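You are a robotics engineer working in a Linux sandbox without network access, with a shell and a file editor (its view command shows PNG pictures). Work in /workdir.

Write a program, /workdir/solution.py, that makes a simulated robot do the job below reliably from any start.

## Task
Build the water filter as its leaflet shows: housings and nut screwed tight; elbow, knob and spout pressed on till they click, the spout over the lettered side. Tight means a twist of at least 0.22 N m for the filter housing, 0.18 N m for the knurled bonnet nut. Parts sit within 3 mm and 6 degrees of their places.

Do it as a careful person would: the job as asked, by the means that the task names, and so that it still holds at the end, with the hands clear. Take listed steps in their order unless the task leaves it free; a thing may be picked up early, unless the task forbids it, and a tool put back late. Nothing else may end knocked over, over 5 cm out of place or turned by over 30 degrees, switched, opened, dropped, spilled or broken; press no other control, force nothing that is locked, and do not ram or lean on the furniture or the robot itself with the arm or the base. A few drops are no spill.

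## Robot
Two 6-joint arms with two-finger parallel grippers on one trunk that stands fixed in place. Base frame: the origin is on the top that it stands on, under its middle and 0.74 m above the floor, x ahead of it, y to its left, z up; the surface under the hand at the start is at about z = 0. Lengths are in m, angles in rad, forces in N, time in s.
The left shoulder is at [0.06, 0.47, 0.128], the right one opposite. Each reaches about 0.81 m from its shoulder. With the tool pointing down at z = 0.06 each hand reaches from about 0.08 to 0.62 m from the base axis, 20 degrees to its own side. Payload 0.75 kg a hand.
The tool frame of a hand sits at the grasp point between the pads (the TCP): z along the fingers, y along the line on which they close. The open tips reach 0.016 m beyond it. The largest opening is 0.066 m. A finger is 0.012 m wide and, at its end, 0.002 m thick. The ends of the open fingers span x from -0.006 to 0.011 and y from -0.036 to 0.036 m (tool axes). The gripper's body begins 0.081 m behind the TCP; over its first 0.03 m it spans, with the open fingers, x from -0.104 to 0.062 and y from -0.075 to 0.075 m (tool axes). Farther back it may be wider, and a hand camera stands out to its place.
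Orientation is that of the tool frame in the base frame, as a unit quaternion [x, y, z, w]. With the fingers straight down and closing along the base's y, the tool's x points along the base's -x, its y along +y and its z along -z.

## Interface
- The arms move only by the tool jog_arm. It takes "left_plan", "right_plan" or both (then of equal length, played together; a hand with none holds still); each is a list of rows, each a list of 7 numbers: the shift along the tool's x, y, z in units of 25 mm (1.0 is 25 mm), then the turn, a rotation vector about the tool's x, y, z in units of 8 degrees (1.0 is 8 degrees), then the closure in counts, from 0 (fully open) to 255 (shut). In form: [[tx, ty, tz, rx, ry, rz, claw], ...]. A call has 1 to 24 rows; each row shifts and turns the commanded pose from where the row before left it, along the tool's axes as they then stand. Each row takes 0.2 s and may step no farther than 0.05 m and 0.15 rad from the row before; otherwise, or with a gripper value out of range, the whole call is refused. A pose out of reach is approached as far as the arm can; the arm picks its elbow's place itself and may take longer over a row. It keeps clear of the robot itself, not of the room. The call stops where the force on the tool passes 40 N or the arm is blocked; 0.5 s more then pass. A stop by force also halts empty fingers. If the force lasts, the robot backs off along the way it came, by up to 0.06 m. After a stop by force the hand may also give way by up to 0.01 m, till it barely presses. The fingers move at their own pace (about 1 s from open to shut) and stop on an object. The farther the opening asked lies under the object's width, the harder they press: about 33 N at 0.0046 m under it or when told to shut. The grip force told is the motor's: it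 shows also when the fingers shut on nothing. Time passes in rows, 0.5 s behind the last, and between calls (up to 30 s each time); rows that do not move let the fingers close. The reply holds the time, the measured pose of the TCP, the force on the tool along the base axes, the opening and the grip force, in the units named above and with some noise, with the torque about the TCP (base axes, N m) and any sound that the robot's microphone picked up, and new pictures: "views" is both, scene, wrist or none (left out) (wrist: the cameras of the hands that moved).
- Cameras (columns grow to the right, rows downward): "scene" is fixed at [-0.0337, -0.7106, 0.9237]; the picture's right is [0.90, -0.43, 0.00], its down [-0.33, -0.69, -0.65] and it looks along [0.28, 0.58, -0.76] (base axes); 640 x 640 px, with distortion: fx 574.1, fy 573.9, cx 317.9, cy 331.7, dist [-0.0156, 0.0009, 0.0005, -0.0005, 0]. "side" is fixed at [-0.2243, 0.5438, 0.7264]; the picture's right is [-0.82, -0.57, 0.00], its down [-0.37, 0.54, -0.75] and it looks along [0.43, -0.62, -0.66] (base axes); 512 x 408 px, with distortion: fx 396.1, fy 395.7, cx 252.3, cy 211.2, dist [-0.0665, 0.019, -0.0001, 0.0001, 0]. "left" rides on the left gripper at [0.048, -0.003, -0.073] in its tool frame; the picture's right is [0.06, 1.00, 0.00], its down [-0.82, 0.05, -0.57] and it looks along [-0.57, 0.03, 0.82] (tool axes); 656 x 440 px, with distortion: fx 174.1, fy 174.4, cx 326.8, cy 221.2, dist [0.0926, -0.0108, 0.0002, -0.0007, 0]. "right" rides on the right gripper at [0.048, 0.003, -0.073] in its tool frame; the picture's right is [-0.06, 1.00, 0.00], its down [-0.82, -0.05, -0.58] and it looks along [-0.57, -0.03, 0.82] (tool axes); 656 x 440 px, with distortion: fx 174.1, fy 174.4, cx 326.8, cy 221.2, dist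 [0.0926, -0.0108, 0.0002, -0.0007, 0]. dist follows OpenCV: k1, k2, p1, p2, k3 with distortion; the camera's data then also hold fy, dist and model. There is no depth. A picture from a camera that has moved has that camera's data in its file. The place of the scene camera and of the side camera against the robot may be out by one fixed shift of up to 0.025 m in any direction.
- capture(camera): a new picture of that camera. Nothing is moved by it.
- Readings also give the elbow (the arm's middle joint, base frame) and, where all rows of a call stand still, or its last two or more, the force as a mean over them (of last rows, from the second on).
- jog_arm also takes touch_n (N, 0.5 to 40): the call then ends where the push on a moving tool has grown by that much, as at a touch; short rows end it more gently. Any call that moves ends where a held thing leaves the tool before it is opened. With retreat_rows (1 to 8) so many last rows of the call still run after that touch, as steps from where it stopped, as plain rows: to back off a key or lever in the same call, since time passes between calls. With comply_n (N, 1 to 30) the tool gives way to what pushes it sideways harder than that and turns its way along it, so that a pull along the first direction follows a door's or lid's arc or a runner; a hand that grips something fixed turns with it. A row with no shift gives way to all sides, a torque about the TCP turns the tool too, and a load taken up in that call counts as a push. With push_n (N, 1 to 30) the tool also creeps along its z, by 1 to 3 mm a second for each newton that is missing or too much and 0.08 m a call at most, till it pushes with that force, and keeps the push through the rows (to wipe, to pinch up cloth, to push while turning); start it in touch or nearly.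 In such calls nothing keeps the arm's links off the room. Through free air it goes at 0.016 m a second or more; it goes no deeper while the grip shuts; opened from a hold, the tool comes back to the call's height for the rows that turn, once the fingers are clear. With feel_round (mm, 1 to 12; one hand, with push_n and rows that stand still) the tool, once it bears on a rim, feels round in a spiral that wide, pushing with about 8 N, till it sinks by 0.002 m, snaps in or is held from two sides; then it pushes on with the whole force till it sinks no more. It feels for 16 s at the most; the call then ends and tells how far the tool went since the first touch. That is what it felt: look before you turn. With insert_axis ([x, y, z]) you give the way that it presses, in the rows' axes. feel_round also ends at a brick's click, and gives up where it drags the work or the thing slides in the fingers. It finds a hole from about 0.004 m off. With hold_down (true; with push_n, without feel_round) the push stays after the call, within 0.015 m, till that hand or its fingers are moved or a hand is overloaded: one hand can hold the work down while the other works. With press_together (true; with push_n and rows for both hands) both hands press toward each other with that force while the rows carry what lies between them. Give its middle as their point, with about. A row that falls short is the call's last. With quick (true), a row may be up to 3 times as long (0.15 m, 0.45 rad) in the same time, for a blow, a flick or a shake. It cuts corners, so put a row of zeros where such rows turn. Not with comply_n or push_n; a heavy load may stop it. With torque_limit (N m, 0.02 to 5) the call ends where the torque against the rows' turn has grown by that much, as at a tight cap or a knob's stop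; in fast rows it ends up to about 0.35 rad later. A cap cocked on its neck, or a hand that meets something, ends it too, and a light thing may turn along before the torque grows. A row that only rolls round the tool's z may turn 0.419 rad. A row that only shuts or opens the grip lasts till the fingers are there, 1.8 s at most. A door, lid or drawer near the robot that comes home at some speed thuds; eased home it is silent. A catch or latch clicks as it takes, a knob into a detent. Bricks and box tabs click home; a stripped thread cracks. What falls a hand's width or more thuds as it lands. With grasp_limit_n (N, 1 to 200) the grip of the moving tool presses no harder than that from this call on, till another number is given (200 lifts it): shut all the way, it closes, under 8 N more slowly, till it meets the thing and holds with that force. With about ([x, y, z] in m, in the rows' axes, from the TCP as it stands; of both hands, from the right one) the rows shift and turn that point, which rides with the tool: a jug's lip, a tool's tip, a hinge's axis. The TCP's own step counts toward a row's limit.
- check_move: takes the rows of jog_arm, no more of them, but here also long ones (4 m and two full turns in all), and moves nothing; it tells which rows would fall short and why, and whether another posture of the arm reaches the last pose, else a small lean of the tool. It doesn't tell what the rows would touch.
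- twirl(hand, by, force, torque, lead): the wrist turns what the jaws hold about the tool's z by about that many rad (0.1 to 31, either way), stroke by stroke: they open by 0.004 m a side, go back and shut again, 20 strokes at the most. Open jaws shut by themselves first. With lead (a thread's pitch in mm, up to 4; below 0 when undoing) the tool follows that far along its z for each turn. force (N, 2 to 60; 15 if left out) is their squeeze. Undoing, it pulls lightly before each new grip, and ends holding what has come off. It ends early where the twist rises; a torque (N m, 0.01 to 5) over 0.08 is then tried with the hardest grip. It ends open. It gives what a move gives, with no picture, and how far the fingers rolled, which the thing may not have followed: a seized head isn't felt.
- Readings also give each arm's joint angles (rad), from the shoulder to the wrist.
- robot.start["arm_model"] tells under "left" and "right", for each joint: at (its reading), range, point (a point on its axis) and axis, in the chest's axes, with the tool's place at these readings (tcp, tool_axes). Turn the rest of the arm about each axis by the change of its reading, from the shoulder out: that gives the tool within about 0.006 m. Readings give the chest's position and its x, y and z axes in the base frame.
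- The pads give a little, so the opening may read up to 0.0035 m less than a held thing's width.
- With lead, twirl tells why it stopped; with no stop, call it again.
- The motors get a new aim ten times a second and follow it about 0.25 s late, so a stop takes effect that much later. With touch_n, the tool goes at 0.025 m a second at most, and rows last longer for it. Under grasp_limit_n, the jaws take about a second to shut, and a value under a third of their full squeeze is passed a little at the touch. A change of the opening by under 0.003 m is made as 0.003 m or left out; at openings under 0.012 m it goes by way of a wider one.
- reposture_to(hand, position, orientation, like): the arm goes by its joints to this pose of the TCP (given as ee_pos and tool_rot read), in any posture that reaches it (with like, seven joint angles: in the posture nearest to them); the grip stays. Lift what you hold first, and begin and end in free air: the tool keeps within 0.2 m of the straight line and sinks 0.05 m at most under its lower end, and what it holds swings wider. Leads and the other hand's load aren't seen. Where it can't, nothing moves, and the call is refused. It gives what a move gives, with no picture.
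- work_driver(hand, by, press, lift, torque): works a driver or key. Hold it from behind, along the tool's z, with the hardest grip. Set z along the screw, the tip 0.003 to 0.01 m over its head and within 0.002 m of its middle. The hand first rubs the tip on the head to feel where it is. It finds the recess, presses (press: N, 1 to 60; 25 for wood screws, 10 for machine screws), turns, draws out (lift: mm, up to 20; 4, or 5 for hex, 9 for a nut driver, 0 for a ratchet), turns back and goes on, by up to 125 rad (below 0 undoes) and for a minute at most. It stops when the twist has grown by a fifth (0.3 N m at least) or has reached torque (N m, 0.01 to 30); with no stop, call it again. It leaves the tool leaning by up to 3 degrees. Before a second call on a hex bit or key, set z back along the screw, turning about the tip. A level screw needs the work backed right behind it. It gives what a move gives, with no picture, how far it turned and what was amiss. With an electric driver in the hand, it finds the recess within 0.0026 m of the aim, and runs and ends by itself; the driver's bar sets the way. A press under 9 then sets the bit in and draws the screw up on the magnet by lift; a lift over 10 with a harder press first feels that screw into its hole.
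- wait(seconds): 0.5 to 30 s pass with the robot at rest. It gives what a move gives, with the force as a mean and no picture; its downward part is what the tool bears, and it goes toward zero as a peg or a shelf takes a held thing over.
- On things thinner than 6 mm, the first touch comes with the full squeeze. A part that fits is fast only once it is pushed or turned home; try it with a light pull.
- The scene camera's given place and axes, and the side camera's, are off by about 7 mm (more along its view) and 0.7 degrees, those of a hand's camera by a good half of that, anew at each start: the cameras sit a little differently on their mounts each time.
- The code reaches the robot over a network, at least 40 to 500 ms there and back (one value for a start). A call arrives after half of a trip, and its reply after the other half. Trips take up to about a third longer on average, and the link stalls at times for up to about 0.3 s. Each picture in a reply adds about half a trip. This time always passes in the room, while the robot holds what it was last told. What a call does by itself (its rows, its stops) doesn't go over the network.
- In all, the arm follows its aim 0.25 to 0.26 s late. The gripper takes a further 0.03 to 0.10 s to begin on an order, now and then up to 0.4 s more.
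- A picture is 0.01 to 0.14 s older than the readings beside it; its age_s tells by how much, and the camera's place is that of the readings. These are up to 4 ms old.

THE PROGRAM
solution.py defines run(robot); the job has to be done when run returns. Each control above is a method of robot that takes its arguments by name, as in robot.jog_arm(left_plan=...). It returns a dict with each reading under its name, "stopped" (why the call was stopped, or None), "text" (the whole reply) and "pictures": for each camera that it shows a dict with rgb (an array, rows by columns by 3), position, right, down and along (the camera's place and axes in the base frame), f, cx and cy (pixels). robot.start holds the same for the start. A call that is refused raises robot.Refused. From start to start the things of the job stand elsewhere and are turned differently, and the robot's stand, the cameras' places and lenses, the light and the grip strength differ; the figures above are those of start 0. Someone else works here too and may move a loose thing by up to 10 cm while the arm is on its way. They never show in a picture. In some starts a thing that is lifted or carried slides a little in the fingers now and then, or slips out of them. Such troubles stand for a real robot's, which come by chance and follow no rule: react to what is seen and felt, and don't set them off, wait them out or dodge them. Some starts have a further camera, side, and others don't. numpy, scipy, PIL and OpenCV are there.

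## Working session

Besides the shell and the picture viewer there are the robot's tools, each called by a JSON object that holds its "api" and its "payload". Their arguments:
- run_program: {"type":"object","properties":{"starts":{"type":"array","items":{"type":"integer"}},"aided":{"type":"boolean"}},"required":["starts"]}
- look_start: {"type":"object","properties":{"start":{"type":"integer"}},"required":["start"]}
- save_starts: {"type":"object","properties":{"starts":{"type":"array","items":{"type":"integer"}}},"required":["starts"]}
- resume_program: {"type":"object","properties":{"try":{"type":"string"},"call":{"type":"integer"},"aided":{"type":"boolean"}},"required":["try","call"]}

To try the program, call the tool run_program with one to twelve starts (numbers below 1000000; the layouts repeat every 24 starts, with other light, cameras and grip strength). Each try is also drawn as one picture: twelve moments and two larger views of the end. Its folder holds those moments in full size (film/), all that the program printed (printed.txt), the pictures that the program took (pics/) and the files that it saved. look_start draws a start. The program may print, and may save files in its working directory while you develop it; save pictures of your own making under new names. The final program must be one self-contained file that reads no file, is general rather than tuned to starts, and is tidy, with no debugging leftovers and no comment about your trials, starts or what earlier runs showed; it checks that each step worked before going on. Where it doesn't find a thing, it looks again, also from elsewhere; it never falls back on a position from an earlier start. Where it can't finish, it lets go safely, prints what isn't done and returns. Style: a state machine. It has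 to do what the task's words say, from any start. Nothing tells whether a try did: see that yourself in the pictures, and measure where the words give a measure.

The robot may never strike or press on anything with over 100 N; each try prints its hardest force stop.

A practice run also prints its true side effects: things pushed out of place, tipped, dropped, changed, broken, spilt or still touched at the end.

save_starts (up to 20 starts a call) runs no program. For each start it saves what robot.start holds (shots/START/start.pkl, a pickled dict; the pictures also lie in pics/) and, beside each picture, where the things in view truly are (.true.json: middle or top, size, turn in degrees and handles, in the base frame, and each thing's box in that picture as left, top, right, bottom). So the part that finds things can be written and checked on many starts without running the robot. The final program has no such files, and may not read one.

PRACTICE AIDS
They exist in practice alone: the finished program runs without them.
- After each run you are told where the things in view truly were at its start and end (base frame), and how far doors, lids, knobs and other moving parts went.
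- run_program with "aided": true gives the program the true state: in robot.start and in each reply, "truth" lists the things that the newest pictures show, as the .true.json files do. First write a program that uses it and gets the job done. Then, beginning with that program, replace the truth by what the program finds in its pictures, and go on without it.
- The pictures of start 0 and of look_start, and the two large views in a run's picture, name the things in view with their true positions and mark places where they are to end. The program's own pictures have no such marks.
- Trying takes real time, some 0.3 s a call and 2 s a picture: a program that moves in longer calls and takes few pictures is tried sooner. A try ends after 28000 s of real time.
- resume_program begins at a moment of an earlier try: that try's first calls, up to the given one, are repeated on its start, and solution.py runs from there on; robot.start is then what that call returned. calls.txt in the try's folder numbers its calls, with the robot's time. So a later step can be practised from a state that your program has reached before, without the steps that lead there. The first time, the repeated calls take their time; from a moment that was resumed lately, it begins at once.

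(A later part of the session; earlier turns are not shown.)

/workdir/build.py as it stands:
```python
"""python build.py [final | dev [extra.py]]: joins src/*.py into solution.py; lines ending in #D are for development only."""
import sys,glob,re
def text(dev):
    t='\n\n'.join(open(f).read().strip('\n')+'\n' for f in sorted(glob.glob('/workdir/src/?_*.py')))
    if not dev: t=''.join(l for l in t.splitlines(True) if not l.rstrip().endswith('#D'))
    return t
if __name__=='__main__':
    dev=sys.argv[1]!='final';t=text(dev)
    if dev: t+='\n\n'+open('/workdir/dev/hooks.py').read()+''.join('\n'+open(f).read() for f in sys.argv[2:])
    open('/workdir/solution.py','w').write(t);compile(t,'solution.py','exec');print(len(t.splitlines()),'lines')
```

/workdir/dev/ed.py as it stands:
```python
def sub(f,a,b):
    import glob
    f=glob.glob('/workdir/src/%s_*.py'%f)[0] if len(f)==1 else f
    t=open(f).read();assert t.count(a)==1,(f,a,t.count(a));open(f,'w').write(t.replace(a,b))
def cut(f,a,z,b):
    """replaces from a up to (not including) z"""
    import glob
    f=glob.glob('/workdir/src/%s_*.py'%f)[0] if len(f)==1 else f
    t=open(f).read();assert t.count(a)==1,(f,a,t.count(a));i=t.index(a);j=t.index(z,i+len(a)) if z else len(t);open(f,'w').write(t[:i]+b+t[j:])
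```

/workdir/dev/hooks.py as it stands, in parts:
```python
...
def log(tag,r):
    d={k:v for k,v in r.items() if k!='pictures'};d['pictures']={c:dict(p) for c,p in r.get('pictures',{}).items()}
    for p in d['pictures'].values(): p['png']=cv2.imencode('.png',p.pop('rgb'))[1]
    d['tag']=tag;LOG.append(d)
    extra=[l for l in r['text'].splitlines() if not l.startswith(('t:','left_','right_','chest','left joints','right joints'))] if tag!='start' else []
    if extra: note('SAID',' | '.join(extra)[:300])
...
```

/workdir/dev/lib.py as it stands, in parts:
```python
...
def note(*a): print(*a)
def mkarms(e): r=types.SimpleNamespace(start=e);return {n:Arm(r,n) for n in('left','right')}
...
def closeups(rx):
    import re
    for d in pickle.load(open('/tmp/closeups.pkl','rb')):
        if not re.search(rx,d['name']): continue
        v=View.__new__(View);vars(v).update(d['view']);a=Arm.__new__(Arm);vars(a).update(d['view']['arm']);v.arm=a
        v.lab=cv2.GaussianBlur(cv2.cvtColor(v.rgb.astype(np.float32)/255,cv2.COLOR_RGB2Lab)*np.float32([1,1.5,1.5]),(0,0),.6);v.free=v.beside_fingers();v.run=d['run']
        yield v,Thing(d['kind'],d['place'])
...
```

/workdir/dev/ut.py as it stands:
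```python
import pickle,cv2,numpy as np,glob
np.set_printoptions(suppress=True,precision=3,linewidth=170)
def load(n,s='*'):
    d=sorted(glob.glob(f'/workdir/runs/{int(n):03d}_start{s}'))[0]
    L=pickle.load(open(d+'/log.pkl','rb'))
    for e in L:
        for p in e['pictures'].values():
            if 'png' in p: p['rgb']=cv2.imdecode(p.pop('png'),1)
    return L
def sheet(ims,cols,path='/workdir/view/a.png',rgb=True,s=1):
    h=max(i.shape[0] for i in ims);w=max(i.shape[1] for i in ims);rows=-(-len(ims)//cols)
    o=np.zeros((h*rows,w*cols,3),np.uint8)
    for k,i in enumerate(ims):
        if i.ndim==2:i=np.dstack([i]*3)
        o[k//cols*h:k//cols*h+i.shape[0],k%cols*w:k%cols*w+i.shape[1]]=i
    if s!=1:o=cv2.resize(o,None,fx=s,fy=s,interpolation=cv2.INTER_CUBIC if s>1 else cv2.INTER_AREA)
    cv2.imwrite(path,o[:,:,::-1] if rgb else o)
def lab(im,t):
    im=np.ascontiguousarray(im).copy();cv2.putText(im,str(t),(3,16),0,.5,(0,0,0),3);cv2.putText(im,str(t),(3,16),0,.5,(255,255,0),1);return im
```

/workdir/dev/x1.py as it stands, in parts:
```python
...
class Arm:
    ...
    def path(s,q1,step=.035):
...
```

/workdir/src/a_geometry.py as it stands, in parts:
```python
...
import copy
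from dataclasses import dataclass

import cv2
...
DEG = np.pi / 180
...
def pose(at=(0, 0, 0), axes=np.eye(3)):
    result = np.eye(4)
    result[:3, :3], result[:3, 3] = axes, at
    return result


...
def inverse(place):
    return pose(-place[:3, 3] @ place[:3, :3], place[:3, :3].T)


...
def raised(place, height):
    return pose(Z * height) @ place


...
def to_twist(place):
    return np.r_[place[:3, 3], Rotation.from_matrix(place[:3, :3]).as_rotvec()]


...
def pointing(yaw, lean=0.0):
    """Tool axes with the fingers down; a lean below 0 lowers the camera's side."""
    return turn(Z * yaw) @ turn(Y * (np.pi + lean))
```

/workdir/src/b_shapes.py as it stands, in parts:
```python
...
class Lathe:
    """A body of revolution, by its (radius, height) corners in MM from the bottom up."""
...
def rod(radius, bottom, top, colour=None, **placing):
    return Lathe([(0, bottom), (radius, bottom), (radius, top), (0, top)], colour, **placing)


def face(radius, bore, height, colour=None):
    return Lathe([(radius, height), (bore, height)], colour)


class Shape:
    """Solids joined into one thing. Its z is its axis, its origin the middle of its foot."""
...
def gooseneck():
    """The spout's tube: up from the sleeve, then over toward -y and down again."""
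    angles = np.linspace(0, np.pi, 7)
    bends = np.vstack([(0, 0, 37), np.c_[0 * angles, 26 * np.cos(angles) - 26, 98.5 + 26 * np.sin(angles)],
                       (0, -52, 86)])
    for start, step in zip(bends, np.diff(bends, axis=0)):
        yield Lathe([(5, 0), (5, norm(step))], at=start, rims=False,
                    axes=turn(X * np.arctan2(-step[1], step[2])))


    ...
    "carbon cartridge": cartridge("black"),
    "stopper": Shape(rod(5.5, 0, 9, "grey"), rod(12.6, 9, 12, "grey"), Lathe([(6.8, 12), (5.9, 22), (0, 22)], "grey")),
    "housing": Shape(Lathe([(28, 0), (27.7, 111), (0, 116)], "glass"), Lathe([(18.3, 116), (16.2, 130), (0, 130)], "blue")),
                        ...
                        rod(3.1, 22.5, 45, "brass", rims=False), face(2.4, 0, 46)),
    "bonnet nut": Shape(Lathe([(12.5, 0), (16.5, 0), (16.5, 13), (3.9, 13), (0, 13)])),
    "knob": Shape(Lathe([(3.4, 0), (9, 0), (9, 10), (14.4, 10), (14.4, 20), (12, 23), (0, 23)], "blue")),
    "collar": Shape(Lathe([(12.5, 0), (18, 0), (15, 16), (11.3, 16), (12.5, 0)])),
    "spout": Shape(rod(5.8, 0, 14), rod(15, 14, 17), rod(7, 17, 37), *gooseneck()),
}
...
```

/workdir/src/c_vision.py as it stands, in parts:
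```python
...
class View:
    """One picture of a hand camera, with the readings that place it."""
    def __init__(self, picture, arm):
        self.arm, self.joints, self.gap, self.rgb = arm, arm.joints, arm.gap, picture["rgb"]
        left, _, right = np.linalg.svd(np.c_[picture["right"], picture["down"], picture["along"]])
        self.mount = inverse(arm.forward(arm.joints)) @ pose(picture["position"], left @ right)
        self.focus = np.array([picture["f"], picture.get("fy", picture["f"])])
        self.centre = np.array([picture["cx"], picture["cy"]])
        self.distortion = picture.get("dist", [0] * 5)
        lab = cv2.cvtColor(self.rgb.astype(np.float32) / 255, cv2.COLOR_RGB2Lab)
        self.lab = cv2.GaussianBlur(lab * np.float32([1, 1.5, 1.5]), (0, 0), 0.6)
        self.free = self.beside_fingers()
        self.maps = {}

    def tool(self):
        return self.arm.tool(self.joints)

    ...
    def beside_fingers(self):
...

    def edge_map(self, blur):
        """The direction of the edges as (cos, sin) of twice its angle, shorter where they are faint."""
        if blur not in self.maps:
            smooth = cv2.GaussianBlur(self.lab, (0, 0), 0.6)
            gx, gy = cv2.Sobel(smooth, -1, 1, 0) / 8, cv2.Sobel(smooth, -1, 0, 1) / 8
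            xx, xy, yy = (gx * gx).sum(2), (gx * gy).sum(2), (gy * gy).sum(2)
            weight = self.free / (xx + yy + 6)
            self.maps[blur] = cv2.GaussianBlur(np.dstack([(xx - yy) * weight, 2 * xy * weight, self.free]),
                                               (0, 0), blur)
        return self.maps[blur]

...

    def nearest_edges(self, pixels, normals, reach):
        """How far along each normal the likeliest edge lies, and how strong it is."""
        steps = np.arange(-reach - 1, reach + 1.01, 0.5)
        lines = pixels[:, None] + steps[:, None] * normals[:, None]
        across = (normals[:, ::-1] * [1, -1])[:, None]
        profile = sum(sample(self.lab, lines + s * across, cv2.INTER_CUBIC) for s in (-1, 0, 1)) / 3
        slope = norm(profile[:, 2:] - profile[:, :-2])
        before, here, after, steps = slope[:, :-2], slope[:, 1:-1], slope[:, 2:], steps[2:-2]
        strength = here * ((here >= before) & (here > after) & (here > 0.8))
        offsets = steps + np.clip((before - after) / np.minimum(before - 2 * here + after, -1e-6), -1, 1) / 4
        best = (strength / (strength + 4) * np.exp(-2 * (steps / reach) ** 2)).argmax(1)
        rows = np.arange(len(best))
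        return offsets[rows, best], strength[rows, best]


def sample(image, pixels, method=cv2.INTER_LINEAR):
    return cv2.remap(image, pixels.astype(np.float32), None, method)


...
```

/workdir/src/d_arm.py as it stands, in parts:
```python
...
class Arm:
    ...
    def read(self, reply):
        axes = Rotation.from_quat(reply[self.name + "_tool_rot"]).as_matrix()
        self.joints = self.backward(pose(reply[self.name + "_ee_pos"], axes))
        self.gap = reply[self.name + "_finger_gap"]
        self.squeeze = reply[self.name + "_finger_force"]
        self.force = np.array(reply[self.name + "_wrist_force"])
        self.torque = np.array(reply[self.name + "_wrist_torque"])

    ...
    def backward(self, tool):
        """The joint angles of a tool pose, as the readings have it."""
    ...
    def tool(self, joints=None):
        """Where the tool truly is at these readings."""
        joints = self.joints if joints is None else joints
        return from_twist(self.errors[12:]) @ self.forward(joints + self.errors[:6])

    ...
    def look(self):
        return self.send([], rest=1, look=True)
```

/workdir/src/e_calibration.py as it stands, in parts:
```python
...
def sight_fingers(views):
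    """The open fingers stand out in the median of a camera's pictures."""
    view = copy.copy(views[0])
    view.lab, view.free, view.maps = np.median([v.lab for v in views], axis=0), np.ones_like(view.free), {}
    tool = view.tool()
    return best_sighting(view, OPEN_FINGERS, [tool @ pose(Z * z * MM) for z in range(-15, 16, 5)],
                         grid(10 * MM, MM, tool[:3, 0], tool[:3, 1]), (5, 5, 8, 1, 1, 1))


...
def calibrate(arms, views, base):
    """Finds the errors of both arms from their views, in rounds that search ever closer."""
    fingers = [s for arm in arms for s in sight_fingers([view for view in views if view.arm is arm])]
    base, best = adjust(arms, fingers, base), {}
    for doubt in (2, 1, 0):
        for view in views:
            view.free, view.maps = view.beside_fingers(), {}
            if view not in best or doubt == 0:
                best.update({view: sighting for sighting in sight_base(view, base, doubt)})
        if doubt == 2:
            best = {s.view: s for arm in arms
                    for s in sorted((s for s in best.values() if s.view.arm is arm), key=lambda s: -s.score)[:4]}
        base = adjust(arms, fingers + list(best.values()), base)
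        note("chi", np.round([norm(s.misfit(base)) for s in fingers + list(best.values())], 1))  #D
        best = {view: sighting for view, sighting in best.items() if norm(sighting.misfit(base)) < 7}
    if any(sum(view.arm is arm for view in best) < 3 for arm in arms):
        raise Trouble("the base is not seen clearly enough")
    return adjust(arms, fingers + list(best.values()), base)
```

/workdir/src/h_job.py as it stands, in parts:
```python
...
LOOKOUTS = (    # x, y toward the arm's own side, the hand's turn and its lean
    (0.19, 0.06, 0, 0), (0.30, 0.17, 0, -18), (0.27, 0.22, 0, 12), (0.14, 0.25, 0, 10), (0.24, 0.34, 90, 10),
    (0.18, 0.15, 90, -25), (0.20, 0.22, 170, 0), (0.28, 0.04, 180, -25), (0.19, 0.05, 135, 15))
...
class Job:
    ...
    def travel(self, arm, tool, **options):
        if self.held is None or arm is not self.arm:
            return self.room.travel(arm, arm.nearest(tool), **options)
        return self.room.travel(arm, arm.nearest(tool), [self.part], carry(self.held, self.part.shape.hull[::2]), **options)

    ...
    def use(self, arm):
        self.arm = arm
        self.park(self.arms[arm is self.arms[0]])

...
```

View /workdir/view/b.png

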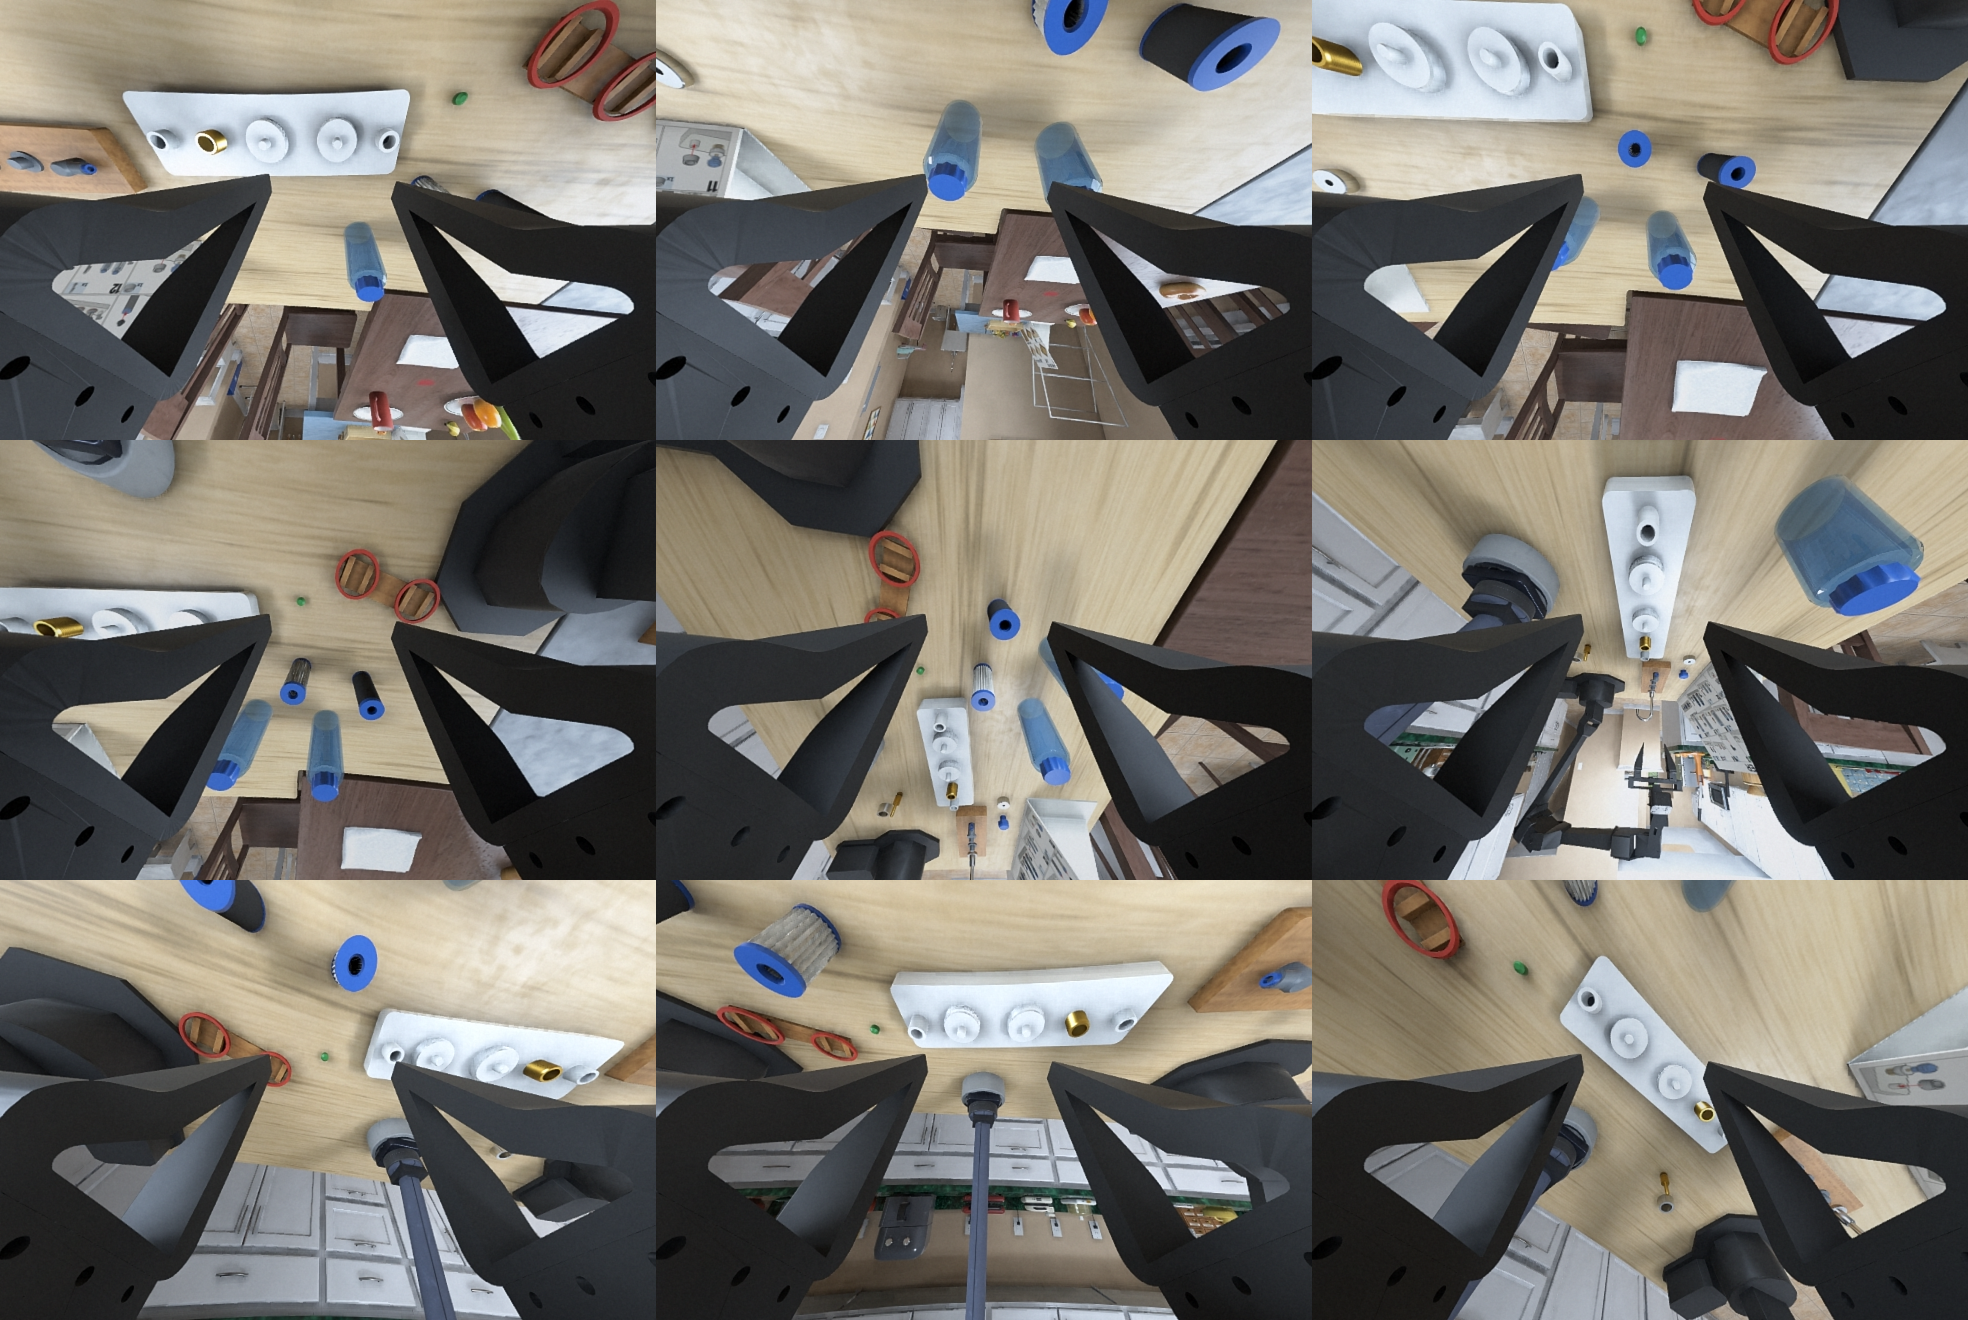

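View /workdir/view/a.png

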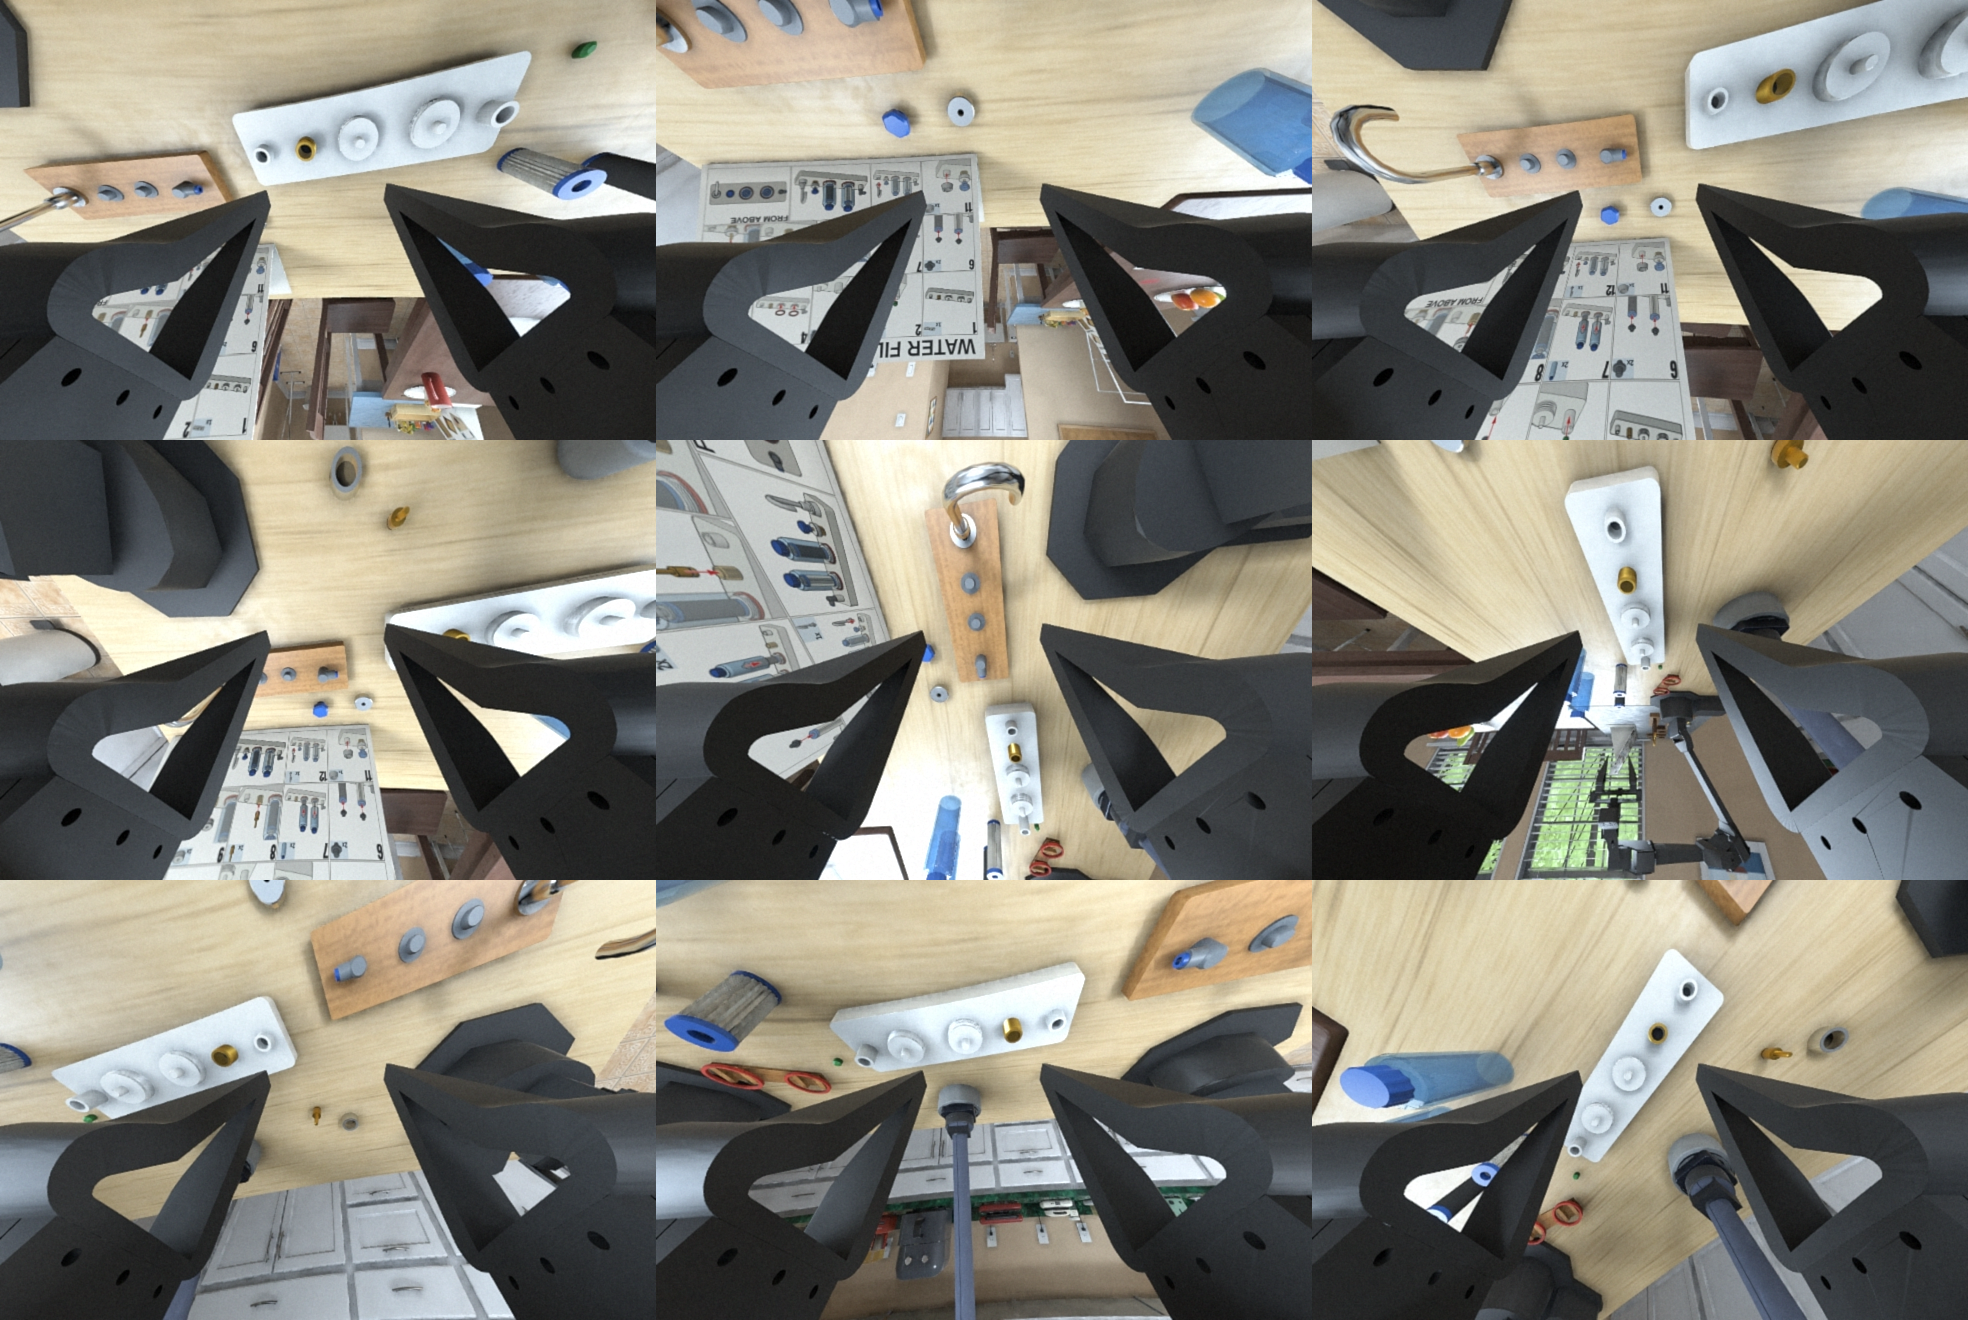

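```bash
cd /workdir/dev && export OMP_NUM_THREADS=1 OPENBLAS_NUM_THREADS=1 && cp -r ../src /tmp/src_021 && cat m2.py && python - <<'E'
from ed import *
cut('b','    "stopper": Shape(','    "bonnet nut"','''    "stopper": Shape(rod(5.5, 0, 9, "grey"), rod(12.6, 9, 11.1, "grey", rims=False), face(12.6, 0, 11.1),
                     Lathe([(6.2, 11.1), (6.1, 22), (0, 22)], "grey")),
    "housing": Shape(Lathe([(27.5, 0), (28.9, 112.2), (0, 116)], "glass", rims=False), Lathe([(0, 0), (27.5, 0)]),
                     Lathe([(18.7, 115.2), (17.2, 130), (0, 130)], "blue")),
    "valve core": Shape(rod(7.5, 0, 23.1, "brass", rims=False), face(7.5, 3.1, 23.1, "brass"),
                        rod(3.1, 23.1, 46, "brass", rims=False)),
''')
sub('b','(9, 10), (14.4, 10), (14.4, 20), (12, 23)','(9, 11.8), (14, 11.8), (14, 20), (12, 23)')
sub('b','Shape(rod(5.8, 0, 14), rod(15, 14, 17), rod(7, 17, 37), *gooseneck())','Shape(rod(5.8, 0, 15), rod(16, 15, 16.6), rod(9.4, 16.6, 34.4), *gooseneck())')
cut('b','    bends = np.vstack([(0, 0, 37)','    for start, step in','''    bends = np.vstack([(0, 0, 34.4), np.c_[0 * angles, 25 * np.cos(angles) - 25, 97 + 25 * np.sin(angles)],
                       (0, -50, 86)])
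''')
sub('a','from dataclasses import dataclass\n','from dataclasses import dataclass, replace\nfrom functools import lru_cache\n')
cut('c','        lab = cv2.cvtColor(self.rgb','    def tool(self)','        self.free = self.beside_fingers()\n\n')
cut('c','    def edge_map(self, blur)','    def nearest_edges','''    @lru_cache(6)
    def lab(self):
        lab = cv2.cvtColor(self.rgb.astype(np.float32) / 255, cv2.COLOR_RGB2Lab)
        return cv2.GaussianBlur(lab * np.float32([1, 1.5, 1.5]), (0, 0), 0.6)

    @lru_cache(12)
    def edge_map(self, blur):
        """The direction of the edges as (cos, sin) of twice its angle, shorter where they are faint."""
        smooth = cv2.GaussianBlur(self.lab(), (0, 0), 0.6)
        gx, gy = cv2.Sobel(smooth, -1, 1, 0) / 8, cv2.Sobel(smooth, -1, 0, 1) / 8
        xx, xy, yy = (sum(cv2.split(product)) for product in (gx * gx, gx * gy, gy * gy))
        weight = self.free / (xx + yy + 6)
        return cv2.GaussianBlur(cv2.merge([(xx - yy) * weight, 2 * xy * weight, self.free]), (0, 0), blur)

    @lru_cache(20)
    def colour_map(self, colour):
        return colour_map(self.rgb, colour) * self.free

''')
sub('c','sample(self.lab, lines','sample(self.lab(), lines')
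sub('e','    view.lab, view.free, view.maps = np.median([v.lab for v in views], axis=0), np.ones_like(view.free), {}\n','    view.rgb, view.free = np.median([v.rgb for v in views], axis=0), np.ones_like(view.free)\n')
sub('e','''    for doubt in (2, 1, 0):
        for view in views:
            view.free, view.maps = view.beside_fingers(), {}
''','''    for view in views:
        view.free = view.beside_fingers()
    for doubt in (2, 1, 0):
        for view in views:
''')
sub('/workdir/dev/lib.py',"v.lab=cv2.GaussianBlur(cv2.cvtColor(v.rgb.astype(np.float32)/255,cv2.COLOR_RGB2Lab)*np.float32([1,1.5,1.5]),(0,0),.6);","")
E
cat > sv0.py <<'E'
"""collects lookout pictures -> /tmp/sv/N.pkl"""
from lib import *
import json,os
os.makedirs('/tmp/sv',exist_ok=True)
for d in [g for a in sys.argv[1:] for g in glob.glob('/workdir/runs/%s*'%a)]:
    s=int(d.split('start')[1]);out=[]
    if os.path.exists(d+'/log.pkl'):
        L=pickle.load(open(d+'/log.pkl','rb'));S=L[0];A=mkarms(S)
        for e in L[1:]:
            for n,p in e['pictures'].items():
                A[n].read(e);out.append((n,A[n].joints,p))
            if len(out)==18:break
    else:
        S=pickle.load(open(f'/workdir/shots/{s}/start.pkl','rb'));A=mkarms(S)
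        M={n:View(S['pictures'][n],A[n]).mount for n in A}
        for f in sorted(glob.glob(d+'/pics/*.json')):
            if '/000_' in f: continue
            p=json.load(open(f));n=f.split('_')[-1][:-5];u,_,v=np.linalg.svd(np.c_[p['right'],p['down'],p['along']])
            p['png']=cv2.imencode('.png',cv2.imread(f[:-4]+'png')[:,:,::-1])[1]
            out.append((n,A[n].backward(pose(p['position'],u@v)@inverse(M[n])),p))
    S={k:v for k,v in S.items() if k!='pictures'};print(s,len(out),end='; ')
    pickle.dump((S,out[:18]),open(f'/tmp/sv/{s}.pkl','wb'))
E
python sv0.py 012_start3 012_start4 014 021; ls ../shots/3 ../shots/3/pics; cat ../shots/15/pics/000_scene.true.json | tr -d ' \n' | cut -c1-1500
```

```text
from lib import *
def neck(R,h,r,low):
    a=np.linspace(0,np.pi,10);b=np.vstack([(0,0,37),np.c_[0*a,R*np.cos(a)-R,h+R*np.sin(a)],(0,-2*R,low)])
    for s,d in zip(b,np.diff(b,axis=0)): yield Lathe([(r,0),(r,norm(d))],at=s,rims=False,axes=turn(X*np.arctan2(-d[1],d[2])))
M={'housing':(0,[27.7,27.3,111,18.3,116,16.8],lambda a,b,c,d,e,f:Shape(Lathe([(a,0),(b,c),(0,116)],"glass",rims=False),Lathe([(a-.1,0),(a,0)]),Lathe([(d,e),(f,130),(0,130)],"blue"))),
'stopper':(13,[12.8,9,12,6.8,6.1],lambda a,b,c,d,e:Shape(rod(5.5,0,9,"grey"),rod(a,b,c,"grey"),Lathe([(d,c),(e,22),(0,22)],"grey"))),
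'valve core':(0,[7.5,23.5,3.1,2.5],lambda a,b,c,d:Shape(rod(a,0,b,"brass",rims=False),face(a,c,b,"brass"),rod(c,b,45,"brass",rims=False),face(d,0,46))),
'spout':(8,[15,14,17,7,37,26,98.5,5,86],lambda a,b,c,d,e,*n:Shape(rod(5.8,0,14),rod(a,b,c),rod(d,c,e),*neck(*n))),
'knob':(0,[10,14.4,20,12],lambda a,b,c,d:Shape(Lathe([(3.4,0),(9,0),(9,a),(b,a),(b,c),(d,23),(0,23)],"blue")))}
for kind in sys.argv[1:]:
    z,x,mk=M[kind];C=[c for c in closeups(kind+' (hover|at)') if likeness([c[0]],c[1].shape,c[1].place)[0]>.2 and not(kind=='spout' and c[0].run[1]==12)][-20:]
    for v,t in C:
        eye=v.camera()[:3,3];m=t.middle();t.place=pose(t.place[:3,3]+(m-eye)*(z*MM-t.place[2,3])/(m-eye)[2])@spun(heading(t.place))
    def sc(x,keep=False):
        S=mk(*x);o=0
        for v,t in C:
            p=fit([v],S,t.place,(5,5,.05,.1,.1,3 if kind=='spout' else .1),reaches=(3,2,2))[0];o+=likeness([v],S,p)[0]
            if keep:t.place=p
        return o/len(C)
    x=np.array(x,float);print(kind,len(C),sc(x,True))
    for st in(.8,.4,.2):
        best=sc(x,True)
        for i in range(len(x)):
            for sg in(1,-1):
                for k in range(3):
                    y=x.copy();y[i]+=sg*st;s=sc(y)
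                    if s<=best+3e-4:break
                    best,x=s,y
        print(np.round(x,1),round(best,3),flush=True)
    print(' free z',np.round([fit([v],mk(*x),t.place,(5,5,3,.1,.1,.1))[0][2,3]/MM-z for v,t in C],1))
3 18; 4 18; 5 18; 2 18; 14 18; 18 18; 16 18; 17 18; 11 18; 9 18; 10 18; 12 18; 6 18; 13 18; 7 18; 8 18; ../shots/3:
pics
start.pkl

../shots/3/pics:
000_left.json
000_left.png
000_left.true.json
000_right.json
000_right.png
000_right.true.json
000_scene.json
000_scene.png
000_scene.true.json
000_side.json
000_side.png
000_side.true.json
{"time_s":0.0,"things":[{"name":"filterbase","centre":[0.21,-0.058,0.028],"size":[0.31,0.09,0.056],"yaw":-92.0,"tilt":0,"foot_top_z":[0.0,0.056],"box":[203,251,305,374]},{"name":"greencheckvalve","centre":[0.097,0.031,0.006],"size":[0.012,0.012,0.012],"yaw":-54.0,"tilt":0,"foot_top_z":[0.0,0.012],"box":[182,306,189,312]},{"name":"redgasket","centre":[0.007,0.211,0.014],"size":[0.058,0.058,0.005],"yaw":-73.0,"tilt":0,"foot_top_z":[0.012,0.017],"box":[104,262,120,277]},{"name":"pleatedsedimentcartridge","centre":[0.23,0.182,0.043],"size":[0.034,0.034,0.085],"yaw":-94.0,"tilt":0,"foot_top_z":[0.0,0.085],"box":[195,208,217,249]},{"name":"cartridgestopper","centre":[0.255,-0.432,0.024],"size":[0.026,0.026,0.022],"yaw":-87.0,"tilt":0,"foot_top_z":[0.013,0.035],"box":[395,423,412,438]},{"name":"redgasket","centre":[0.033,0.123,0.014],"size":[0.058,0.058,0.005],"yaw":-73.0,"tilt":0,"foot_top_z":[0.011,0.016],"box":[125,281,151,299]},{"name":"carboncartridge","centre":[0.313,0.201,0.043],"size":[0.034,0.034,0.085],"yaw":-104.0,"tilt":0,"foot_top_z":[0.0,0.085],"box":[225,190,245,231]},{"name":"cartridgestopper","centre":[0.292,-0.508,0.033],"size":[0.026,0.026,0.022],"yaw":-146.0,"tilt":48,"foot_top_z":[0.012,0.054],"box":[447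,442,462,457]},{"name":"brassvalvecore","centre":[0.048,-0.248,0.023],"size":[0.016,0.016,0.046],"yaw":-96.0,"tilt":0,"foot_top_z":[0.0,0.046],"box":[231,406,241,426]},{"name":"spoutcollar","centre":[0.132,-0.278,0.008],"size":[0.036,0.036,0.016],"yaw":-102.0,"ti
```

```bash
cd /workdir && cat > dev/_y.py <<'E'
def main(job,state):
    self=job
    for arm in self.arms:
        self.use(arm)
        for x, y, yaw, lean in LOOKOUTS:
            self.travel(arm, pose([x, y * arm.side - 0.02, 0.2], pointing(-yaw * DEG * arm.side, lean * DEG)))
            arm.look()
    for p,yaw,lean in (([.1,-.2,.03],0,0),([.06,-.33,.03],90,-20),([.06,-.33,.03],-90,0),([.06,-.33,.03],0,0),([.06,-.40,.03],0,0),([.03,-.02,.1],0,0),([.7,0,.03],0,0),([.2,-.2,-.02],0,0)):
        goal=pose(p,pointing(yaw*DEG,lean*DEG));aims=[raised(goal,.15),raised(goal,.04),goal]
        rows=[(to_twist(inverse(a)@b)/np.repeat([.025,8*DEG],3)).tolist()+[0] for a,b in zip([arm.aim]+aims,aims)]
        t=time.time()
        try: r=arm.robot.robot.check_move(right_plan=rows);note('CHECK',p,yaw,lean,round(time.time()-t,1),{k:v for k,v in r.items() if k!='truth'})
        except Exception as e: note('CHECK',p,'EXC',e)
    for i,(x,y,yaw) in enumerate(((.3,-.45,90),(.27,-.55,90),(.25,-.33,-90),(.32,-.45,170))):
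        self.travel(arm,pose([x,y,.2],pointing(yaw*DEG,15*DEG)),rest=2,look=True)
E
python build.py dev dev/_y.py
```

```text
1458 lines
```

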